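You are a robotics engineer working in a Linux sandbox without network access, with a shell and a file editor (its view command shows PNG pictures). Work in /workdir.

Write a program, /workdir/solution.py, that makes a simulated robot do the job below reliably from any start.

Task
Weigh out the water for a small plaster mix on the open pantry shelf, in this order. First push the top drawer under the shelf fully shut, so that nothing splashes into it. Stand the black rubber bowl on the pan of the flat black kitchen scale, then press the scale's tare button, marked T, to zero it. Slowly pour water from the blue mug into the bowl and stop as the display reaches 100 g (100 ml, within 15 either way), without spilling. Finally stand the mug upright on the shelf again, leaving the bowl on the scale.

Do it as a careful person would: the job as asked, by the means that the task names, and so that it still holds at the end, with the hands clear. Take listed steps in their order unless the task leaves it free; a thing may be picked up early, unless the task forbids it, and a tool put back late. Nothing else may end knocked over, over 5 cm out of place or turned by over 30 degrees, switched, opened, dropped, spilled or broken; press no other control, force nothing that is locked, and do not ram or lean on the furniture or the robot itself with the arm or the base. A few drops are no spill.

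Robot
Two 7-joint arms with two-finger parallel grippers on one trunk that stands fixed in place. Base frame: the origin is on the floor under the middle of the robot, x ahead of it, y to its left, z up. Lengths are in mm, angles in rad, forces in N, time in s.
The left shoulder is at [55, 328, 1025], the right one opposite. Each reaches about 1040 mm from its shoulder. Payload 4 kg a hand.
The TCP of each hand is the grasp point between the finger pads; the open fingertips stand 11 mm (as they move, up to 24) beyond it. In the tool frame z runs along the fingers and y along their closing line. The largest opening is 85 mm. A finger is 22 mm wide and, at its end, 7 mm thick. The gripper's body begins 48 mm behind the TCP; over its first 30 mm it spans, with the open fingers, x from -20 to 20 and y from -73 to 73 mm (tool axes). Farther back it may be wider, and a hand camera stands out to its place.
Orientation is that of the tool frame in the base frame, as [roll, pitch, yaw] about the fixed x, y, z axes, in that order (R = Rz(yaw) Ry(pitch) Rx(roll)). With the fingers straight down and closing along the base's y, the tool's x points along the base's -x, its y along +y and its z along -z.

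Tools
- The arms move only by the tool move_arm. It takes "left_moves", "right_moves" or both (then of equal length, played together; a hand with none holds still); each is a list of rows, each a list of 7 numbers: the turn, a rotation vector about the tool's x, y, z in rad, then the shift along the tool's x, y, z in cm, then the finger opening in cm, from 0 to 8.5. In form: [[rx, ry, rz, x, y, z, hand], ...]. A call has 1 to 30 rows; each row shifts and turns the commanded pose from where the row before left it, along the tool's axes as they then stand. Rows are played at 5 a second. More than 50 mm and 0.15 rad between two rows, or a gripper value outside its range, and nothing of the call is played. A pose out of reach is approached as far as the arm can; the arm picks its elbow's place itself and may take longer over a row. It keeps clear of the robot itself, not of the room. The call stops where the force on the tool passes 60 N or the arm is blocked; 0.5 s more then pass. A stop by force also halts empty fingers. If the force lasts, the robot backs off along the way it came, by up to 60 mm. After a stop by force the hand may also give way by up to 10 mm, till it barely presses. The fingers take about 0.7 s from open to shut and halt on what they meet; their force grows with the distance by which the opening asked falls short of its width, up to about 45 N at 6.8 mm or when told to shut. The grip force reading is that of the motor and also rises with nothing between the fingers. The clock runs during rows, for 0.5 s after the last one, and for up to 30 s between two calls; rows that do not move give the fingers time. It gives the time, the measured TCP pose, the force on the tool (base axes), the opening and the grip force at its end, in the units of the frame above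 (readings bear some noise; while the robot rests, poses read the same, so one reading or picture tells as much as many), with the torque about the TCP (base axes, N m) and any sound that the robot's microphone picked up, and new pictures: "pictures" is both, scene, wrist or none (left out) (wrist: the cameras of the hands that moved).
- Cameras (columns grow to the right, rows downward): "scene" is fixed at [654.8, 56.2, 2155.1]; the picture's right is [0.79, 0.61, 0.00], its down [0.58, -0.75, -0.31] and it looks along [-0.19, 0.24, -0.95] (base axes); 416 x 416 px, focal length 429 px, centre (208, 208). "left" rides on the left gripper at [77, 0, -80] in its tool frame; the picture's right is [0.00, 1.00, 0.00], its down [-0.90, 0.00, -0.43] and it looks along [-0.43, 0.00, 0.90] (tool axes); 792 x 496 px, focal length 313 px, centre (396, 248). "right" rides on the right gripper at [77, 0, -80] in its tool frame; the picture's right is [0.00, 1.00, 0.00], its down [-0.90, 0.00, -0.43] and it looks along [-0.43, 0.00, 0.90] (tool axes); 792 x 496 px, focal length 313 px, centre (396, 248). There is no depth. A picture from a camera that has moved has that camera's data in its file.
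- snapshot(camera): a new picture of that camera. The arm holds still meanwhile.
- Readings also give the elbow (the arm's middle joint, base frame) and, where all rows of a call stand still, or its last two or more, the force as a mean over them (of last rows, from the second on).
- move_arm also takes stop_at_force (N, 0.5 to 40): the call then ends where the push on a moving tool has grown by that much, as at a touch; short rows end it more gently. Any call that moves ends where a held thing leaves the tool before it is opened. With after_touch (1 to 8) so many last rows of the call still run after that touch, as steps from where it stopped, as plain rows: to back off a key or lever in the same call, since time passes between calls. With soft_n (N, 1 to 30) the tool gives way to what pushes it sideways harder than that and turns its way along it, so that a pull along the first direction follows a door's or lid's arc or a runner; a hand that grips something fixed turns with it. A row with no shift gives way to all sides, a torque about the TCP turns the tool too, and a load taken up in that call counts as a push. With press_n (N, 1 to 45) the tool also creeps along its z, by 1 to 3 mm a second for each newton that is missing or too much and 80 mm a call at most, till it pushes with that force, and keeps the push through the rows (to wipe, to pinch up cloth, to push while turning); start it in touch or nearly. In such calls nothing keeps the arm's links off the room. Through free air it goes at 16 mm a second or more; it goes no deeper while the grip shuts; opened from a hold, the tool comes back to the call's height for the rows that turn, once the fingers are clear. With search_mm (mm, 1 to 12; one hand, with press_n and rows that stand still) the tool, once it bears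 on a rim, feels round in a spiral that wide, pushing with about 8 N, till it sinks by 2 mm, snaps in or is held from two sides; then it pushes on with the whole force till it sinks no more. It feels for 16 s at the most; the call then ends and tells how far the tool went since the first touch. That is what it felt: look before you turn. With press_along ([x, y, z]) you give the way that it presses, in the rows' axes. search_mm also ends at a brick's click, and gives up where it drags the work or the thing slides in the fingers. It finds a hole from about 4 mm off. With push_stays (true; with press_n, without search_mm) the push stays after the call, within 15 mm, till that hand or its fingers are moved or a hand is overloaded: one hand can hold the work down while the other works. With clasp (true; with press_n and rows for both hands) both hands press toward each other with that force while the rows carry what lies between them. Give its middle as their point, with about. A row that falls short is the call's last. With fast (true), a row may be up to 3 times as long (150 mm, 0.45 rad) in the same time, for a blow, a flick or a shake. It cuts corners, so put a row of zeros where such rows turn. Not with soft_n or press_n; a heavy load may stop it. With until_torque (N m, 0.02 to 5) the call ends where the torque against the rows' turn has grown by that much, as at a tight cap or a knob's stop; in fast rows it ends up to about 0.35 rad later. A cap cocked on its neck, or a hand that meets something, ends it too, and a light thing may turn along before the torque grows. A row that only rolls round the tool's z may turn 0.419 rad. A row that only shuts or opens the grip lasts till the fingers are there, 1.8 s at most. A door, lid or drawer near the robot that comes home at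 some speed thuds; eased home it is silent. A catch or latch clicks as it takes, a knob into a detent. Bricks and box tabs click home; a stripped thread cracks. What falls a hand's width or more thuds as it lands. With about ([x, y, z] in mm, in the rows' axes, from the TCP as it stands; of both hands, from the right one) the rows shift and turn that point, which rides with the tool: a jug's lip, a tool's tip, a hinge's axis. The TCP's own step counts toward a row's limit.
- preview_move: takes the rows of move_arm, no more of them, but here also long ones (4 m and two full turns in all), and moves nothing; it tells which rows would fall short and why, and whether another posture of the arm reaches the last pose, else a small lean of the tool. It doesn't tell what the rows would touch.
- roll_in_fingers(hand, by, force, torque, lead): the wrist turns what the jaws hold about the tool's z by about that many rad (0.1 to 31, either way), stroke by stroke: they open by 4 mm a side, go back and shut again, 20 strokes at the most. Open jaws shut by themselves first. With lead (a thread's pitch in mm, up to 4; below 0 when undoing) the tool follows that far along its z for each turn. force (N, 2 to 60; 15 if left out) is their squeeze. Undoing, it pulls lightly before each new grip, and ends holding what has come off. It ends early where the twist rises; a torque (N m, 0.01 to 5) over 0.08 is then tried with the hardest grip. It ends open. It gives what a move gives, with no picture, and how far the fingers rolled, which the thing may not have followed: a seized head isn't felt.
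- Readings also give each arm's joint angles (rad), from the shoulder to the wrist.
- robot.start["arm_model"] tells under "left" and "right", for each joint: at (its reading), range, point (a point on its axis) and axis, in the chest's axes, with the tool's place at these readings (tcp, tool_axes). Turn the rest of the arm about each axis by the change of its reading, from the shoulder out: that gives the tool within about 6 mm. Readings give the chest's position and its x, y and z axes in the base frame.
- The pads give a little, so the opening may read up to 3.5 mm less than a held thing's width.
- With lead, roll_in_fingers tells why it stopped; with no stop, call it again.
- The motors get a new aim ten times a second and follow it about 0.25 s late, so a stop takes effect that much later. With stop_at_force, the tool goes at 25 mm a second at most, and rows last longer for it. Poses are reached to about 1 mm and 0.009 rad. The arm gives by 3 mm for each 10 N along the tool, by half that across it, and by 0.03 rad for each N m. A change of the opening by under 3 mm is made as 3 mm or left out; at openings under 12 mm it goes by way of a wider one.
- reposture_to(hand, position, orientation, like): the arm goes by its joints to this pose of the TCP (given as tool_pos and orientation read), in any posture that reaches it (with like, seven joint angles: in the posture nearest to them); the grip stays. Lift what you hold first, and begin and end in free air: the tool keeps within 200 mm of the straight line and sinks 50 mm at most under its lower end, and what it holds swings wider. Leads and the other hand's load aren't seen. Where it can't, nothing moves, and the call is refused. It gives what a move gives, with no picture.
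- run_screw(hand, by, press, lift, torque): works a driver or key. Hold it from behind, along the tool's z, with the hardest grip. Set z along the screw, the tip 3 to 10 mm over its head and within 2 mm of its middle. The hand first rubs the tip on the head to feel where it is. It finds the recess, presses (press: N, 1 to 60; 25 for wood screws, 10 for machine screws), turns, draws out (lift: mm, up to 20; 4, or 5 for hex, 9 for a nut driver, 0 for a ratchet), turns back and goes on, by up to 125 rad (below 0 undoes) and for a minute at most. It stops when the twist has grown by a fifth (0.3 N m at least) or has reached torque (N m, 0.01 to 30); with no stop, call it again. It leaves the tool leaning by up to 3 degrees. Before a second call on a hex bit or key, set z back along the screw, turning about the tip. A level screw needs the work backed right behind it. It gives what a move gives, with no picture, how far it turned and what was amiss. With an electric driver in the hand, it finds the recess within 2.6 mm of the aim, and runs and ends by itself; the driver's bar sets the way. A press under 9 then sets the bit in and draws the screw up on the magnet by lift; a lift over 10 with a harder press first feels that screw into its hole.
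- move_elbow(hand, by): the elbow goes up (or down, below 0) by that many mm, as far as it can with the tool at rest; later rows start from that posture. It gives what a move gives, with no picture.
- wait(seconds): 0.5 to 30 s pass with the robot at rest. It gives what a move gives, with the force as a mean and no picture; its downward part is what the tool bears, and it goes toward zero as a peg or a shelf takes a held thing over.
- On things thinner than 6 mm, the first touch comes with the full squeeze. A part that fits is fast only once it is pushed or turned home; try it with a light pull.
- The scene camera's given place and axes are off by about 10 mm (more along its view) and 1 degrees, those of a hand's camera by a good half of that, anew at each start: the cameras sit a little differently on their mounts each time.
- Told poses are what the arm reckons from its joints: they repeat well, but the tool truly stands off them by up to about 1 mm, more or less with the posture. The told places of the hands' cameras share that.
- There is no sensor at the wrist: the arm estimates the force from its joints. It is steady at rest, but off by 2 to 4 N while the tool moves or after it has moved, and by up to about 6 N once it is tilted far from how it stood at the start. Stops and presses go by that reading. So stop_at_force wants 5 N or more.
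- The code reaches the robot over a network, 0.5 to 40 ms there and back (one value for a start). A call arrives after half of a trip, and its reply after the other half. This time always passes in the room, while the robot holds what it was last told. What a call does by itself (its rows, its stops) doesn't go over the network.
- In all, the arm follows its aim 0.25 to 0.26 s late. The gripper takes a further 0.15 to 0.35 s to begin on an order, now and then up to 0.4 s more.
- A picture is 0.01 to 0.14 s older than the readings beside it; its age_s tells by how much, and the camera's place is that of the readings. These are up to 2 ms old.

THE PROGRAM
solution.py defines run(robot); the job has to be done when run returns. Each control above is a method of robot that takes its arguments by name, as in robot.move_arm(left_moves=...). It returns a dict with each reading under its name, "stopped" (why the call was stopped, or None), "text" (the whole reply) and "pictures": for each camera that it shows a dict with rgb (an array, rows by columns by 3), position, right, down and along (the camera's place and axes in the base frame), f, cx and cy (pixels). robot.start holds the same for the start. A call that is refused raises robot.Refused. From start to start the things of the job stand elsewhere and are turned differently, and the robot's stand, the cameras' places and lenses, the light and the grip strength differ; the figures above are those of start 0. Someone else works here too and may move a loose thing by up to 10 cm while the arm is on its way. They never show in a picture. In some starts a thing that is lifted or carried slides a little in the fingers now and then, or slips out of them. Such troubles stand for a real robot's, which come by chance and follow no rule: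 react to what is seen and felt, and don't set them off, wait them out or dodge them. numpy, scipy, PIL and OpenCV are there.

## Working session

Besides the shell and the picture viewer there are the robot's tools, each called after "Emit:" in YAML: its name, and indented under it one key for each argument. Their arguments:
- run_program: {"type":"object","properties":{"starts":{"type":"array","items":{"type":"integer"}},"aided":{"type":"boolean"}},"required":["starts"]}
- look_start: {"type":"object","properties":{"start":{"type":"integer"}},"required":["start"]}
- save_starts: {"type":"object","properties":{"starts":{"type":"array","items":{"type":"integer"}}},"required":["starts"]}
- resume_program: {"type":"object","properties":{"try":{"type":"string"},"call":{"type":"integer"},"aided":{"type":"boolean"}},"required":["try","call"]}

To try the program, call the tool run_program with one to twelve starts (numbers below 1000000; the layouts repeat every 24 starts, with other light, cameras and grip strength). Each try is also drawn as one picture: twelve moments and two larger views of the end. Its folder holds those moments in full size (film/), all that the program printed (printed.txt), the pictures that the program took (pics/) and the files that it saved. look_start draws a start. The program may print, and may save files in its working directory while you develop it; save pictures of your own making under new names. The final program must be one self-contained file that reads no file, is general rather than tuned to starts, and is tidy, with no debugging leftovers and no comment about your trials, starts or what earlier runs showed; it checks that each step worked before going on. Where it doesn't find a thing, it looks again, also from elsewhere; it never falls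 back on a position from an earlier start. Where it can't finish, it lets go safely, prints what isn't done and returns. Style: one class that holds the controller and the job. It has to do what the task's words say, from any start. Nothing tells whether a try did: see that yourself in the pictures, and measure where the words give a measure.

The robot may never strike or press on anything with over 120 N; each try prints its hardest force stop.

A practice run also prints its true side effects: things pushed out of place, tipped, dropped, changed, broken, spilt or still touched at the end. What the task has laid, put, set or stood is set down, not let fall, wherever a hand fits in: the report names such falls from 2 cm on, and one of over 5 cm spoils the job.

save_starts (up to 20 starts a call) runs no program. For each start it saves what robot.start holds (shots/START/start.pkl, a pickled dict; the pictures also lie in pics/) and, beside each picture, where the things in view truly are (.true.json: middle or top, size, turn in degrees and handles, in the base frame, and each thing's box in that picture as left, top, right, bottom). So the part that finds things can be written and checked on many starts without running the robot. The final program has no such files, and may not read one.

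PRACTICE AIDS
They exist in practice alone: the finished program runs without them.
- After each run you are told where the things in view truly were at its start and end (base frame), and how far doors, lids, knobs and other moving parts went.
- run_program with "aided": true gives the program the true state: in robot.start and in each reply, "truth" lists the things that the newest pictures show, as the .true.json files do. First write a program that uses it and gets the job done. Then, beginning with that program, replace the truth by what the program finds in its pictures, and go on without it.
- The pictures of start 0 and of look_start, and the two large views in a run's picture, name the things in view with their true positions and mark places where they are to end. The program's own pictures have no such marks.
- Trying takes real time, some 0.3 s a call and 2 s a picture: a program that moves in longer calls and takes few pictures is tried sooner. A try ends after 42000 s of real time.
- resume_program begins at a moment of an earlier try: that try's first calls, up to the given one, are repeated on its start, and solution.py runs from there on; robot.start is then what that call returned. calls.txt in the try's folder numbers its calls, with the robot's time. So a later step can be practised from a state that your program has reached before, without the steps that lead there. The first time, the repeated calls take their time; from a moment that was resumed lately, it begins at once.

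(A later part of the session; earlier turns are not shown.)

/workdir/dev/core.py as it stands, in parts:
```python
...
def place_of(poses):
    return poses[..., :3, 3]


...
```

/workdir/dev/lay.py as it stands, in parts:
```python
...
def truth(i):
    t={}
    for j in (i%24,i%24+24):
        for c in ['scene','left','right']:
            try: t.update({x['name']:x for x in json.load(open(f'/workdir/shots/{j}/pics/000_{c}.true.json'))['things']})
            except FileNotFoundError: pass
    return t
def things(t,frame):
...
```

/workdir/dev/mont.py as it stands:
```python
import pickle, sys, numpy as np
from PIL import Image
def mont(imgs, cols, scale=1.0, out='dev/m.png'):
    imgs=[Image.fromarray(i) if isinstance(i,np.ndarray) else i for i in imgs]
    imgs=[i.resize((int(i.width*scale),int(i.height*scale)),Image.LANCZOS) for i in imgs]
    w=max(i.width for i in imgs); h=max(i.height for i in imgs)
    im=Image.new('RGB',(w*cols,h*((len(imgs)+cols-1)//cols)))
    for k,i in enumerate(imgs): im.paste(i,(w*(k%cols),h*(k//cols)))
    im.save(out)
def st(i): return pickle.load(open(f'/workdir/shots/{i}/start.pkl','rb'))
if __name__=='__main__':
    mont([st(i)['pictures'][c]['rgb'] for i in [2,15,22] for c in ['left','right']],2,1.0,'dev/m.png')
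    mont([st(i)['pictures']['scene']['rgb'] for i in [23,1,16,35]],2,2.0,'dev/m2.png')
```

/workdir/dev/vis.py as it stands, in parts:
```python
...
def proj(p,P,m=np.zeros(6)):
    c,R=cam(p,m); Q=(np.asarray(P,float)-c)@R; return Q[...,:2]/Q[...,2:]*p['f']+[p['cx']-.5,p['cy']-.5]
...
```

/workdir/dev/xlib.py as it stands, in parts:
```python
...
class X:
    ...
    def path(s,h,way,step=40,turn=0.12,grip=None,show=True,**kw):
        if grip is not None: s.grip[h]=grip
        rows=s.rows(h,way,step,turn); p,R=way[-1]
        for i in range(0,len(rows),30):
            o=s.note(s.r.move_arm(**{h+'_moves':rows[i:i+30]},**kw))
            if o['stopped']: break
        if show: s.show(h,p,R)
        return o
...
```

```bash
cd /workdir && python3 - <<'EOF'
import sys; sys.path.insert(0,'dev')
from mont import *
from PIL import ImageDraw
ims=[]
for i in [0,1,3,5,6,9,12,13,15,18,23,26,27,29,31,34,36,37,38,39]:
    im=Image.fromarray(st(i)['pictures']['scene']['rgb']); ImageDraw.Draw(im).text((4,4),str(i),fill=(255,0,0)); ims.append(im)
mont(ims,5,0.9,'dev/m.png')
EOF
```

```text
(no output)
```

View /workdir/dev/m.png

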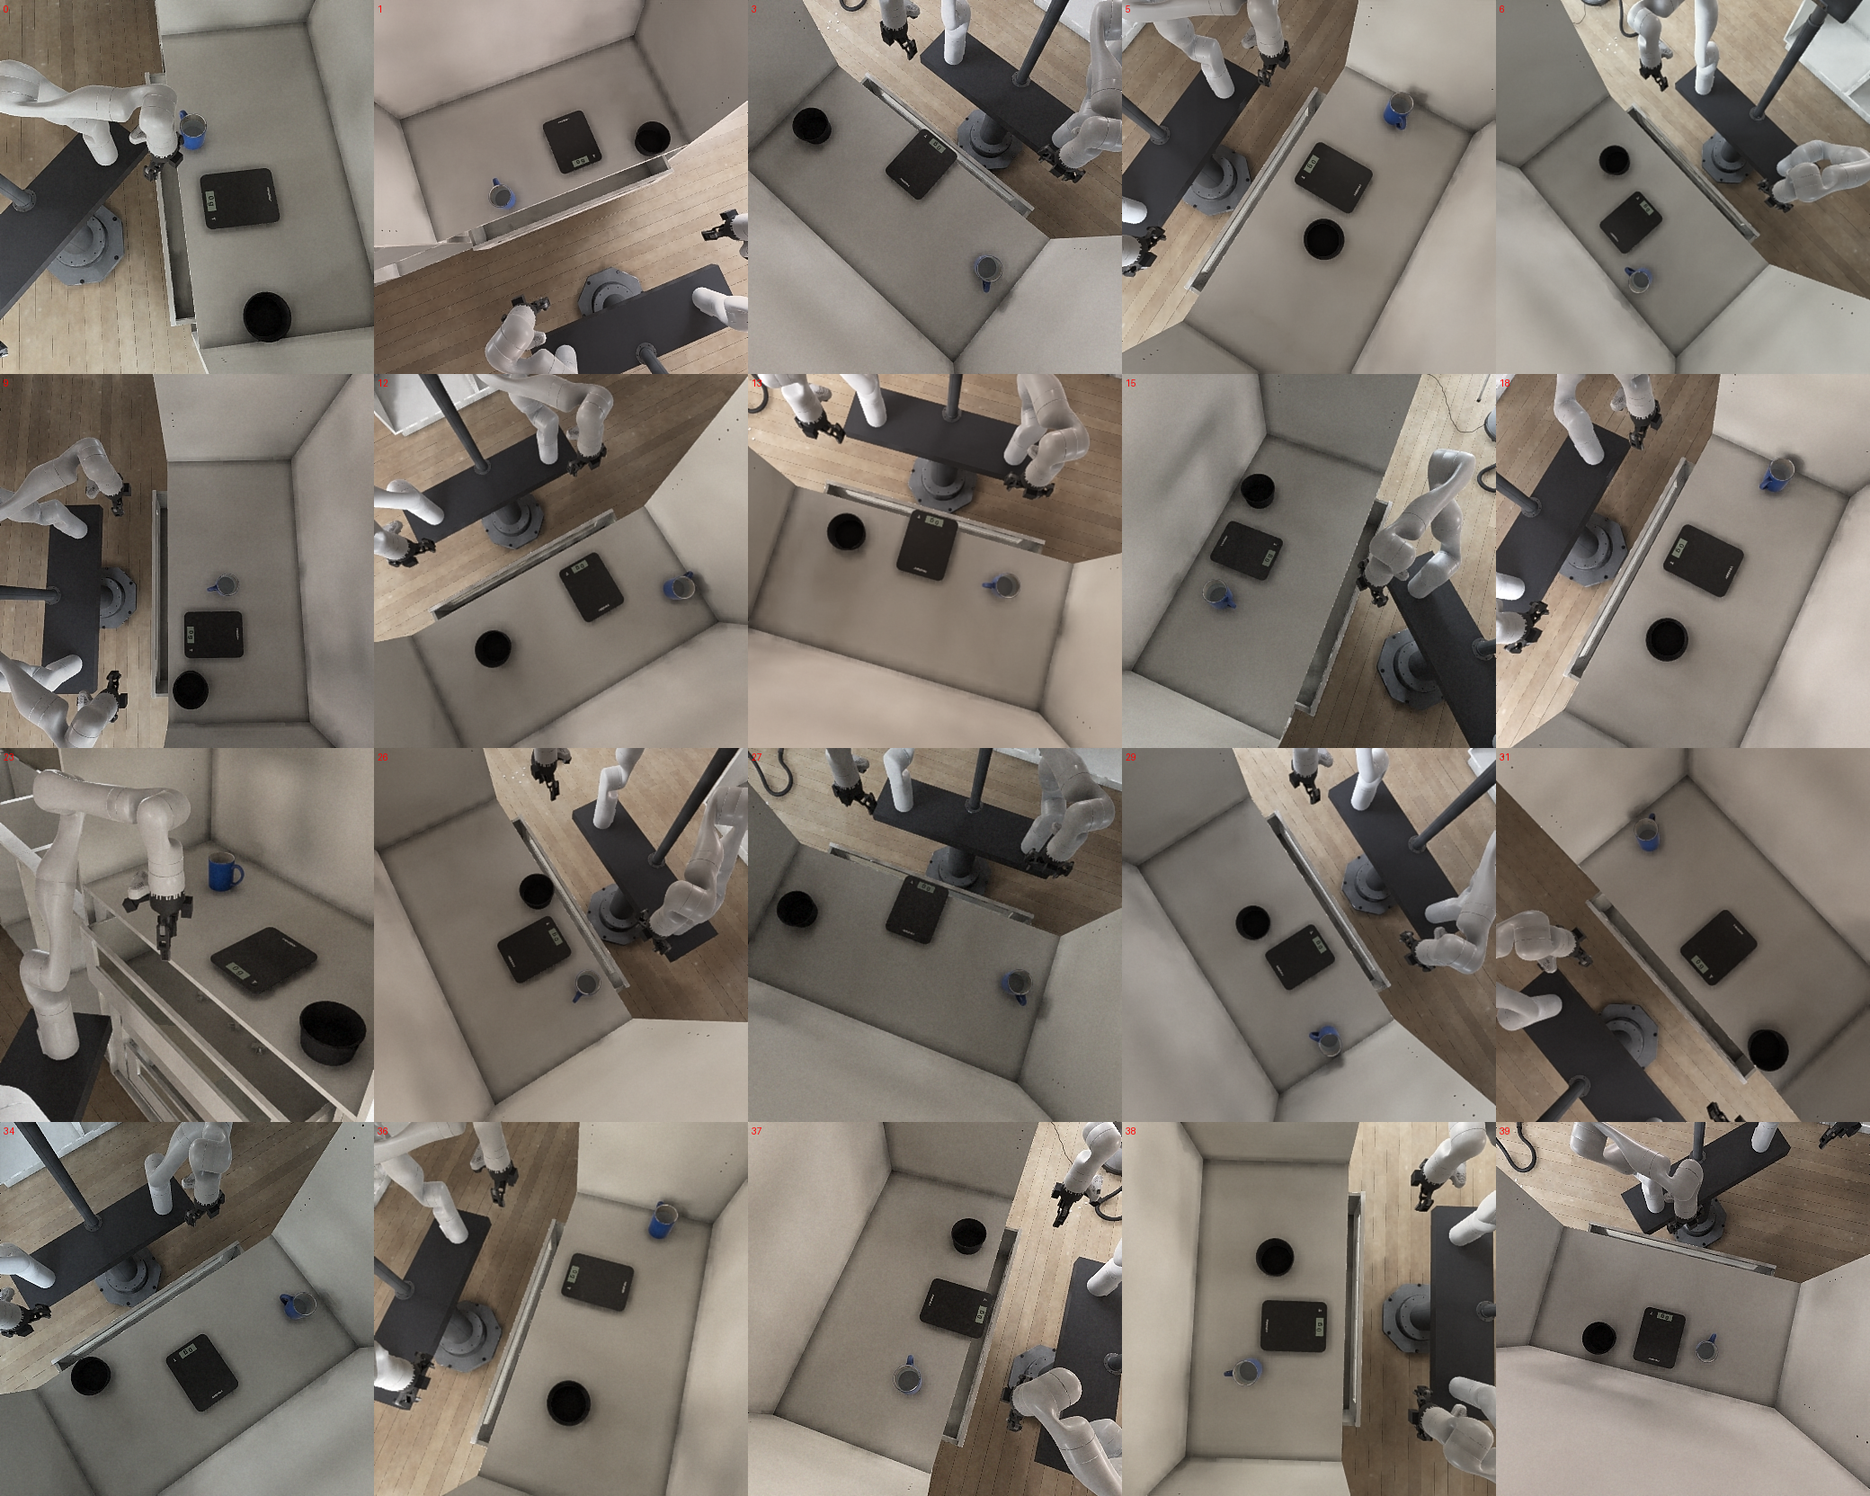

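```bash
cd /workdir && python3 - <<'EOF'
import sys,glob; sys.path.insert(0,'dev')
from mont import *
from PIL import ImageDraw
ims=[Image.fromarray(st(23)['pictures']['scene']['rgb']).resize((496,496))]+[Image.open(f).convert('RGB') for f in ['shots/0/pics/000_left.png','shots/23/pics/000_left.png','runs/007_start2/pics/017_left.png','runs/007_start2/pics/018_right.png','runs/007_start2/pics/027_right.png']]
mont(ims,2,1.0,'dev/m.png')
EOF
```

```text
(no output)
```

View /workdir/dev/m.png

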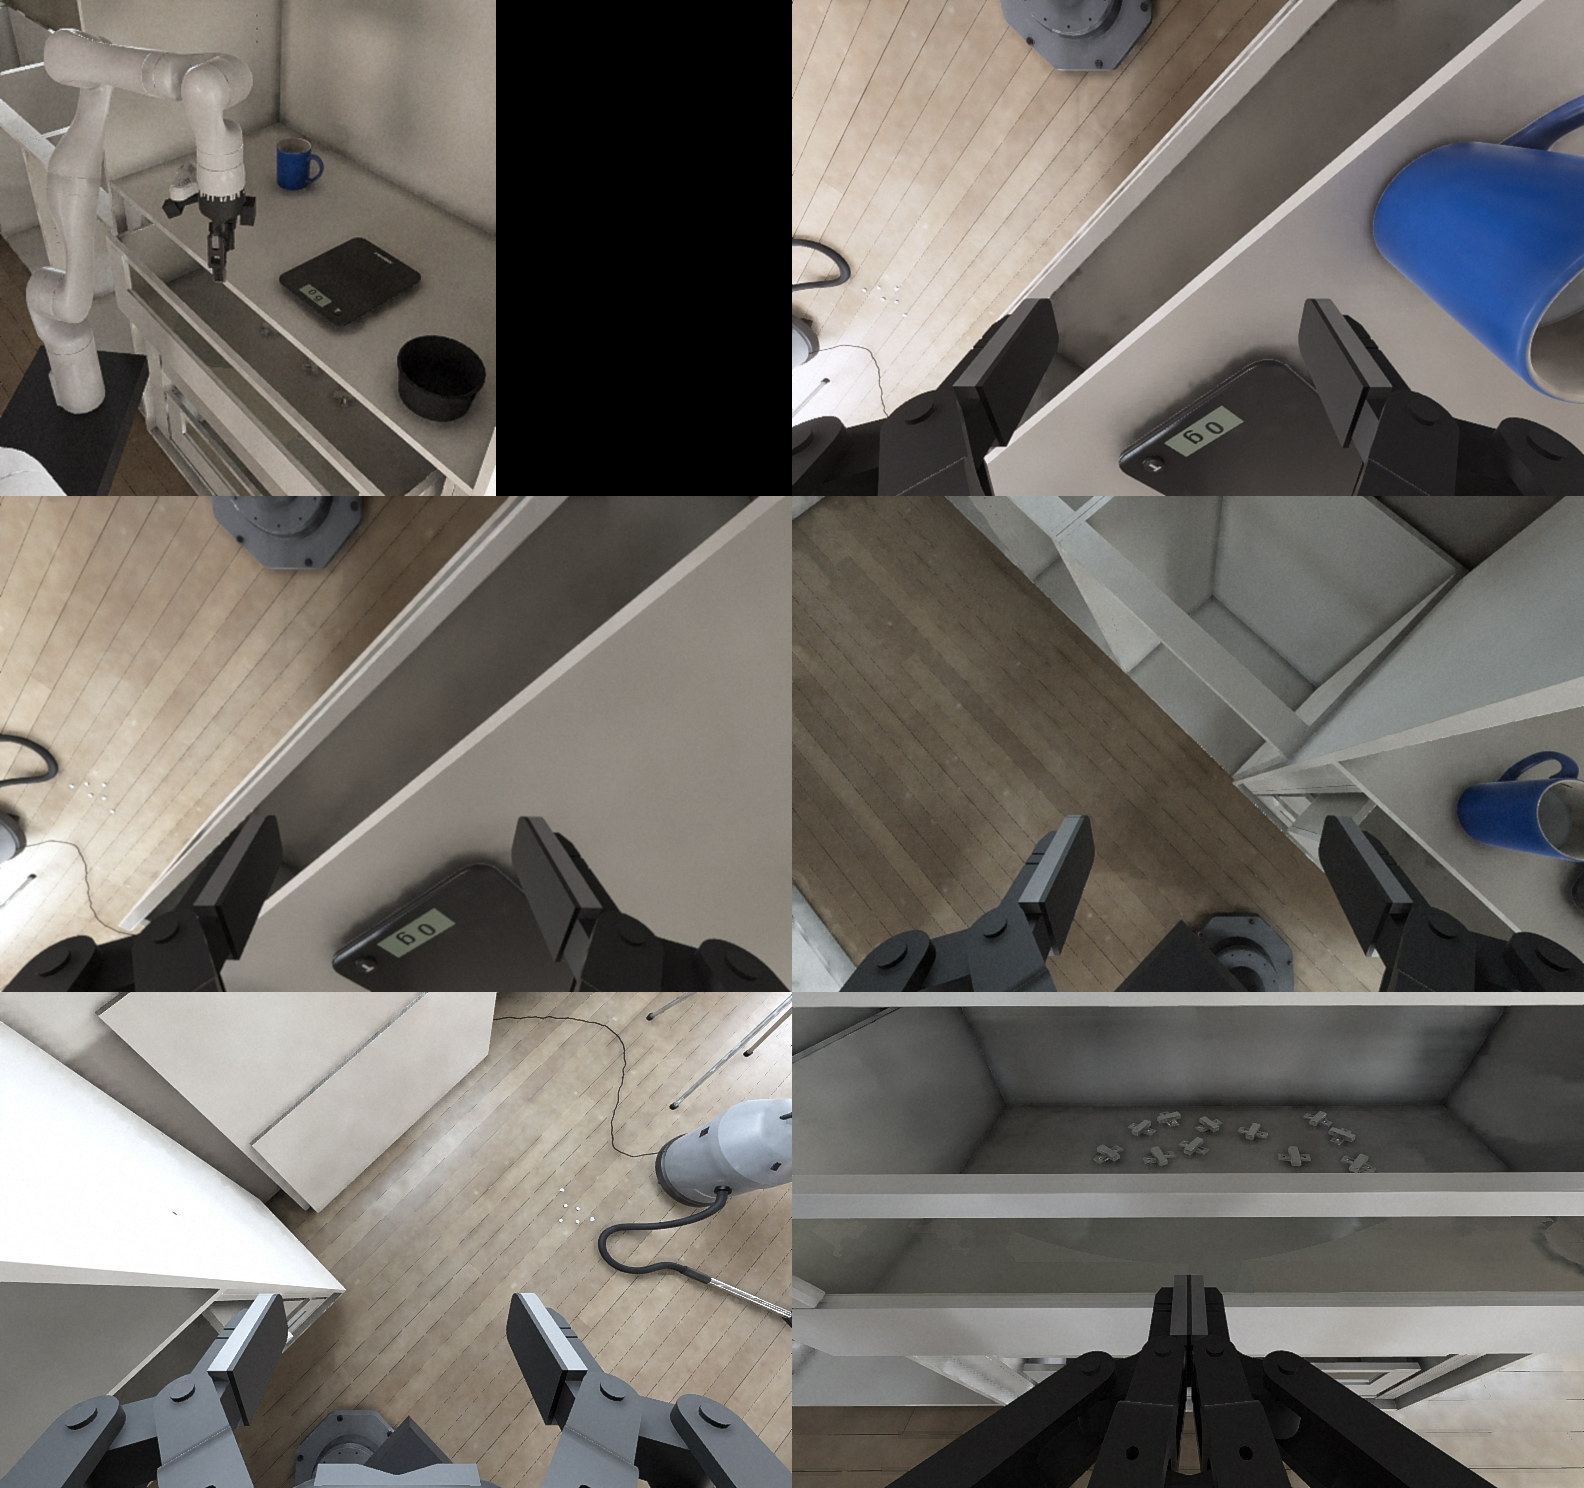

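```bash
cd /workdir && python3 - <<'EOF'
import sys,glob; sys.path.insert(0,'dev')
import lay
print([lay.truth(i)['top pantry drawer']['now'] for i in range(24)])
print([lay.truth(i)['mug']['size'] for i in range(24)][:3], {tuple(lay.truth(i)['mug']['size']) for i in range(24)},{tuple(lay.truth(i)['rubber bowl']['size']) for i in range(24)})
from vis import *
from mont import *
import pickle
ims=[]
for f,box in (('runs/007_start2/pics/171_left.png',(150,280,642,496)),('runs/007_start2/pics/111_right.png',(150,280,642,496))):
    im=Image.open(f).convert('RGB').crop(box); a=np.array(im); ims.append(Image.fromarray((255*(a/255.)**.7).astype(np.uint8)).resize((492*3,216*3),Image.BICUBIC))
row=[]
exec(open('dev/core.py').read().split('class WaterWeigher')[0])
for i in [3,8,13,26,27,38,39,0]:
    p=st(i)['pictures']['scene']; c=proj(p,place_of(lay.things(lay.truth(i),frame)['mug'])+[0,0,60]).astype(int)
    row.append(cv2.resize(p['rgb'][c[1]-35:c[1]+35,c[0]-35:c[0]+35],(184,184),interpolation=cv2.INTER_CUBIC))
ims.append(Image.fromarray(np.hstack(row)))
im=Image.new('RGB',(1476,648*2+184)); [im.paste(i,(0,648*k)) for k,i in enumerate(ims)]; im.save('dev/m.png')
EOF
```

```text
[100.0, 100.0, 100.0, 100.0, 100.0, 100.0, 100.0, 100.0, 100.0, 100.0, 100.0, 100.0, 100.0, 100.0, 100.0, 100.0, 100.0, 100.0, 100.0, 100.0, 100.0, 100.0, 100.0, 100.0]
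[[116.0, 78.0, 95.0], [116.0, 78.0, 95.0], [116.0, 78.0, 95.0]] {(116.0, 78.0, 95.0)} {(120.0, 117.0, 60.0)}
```

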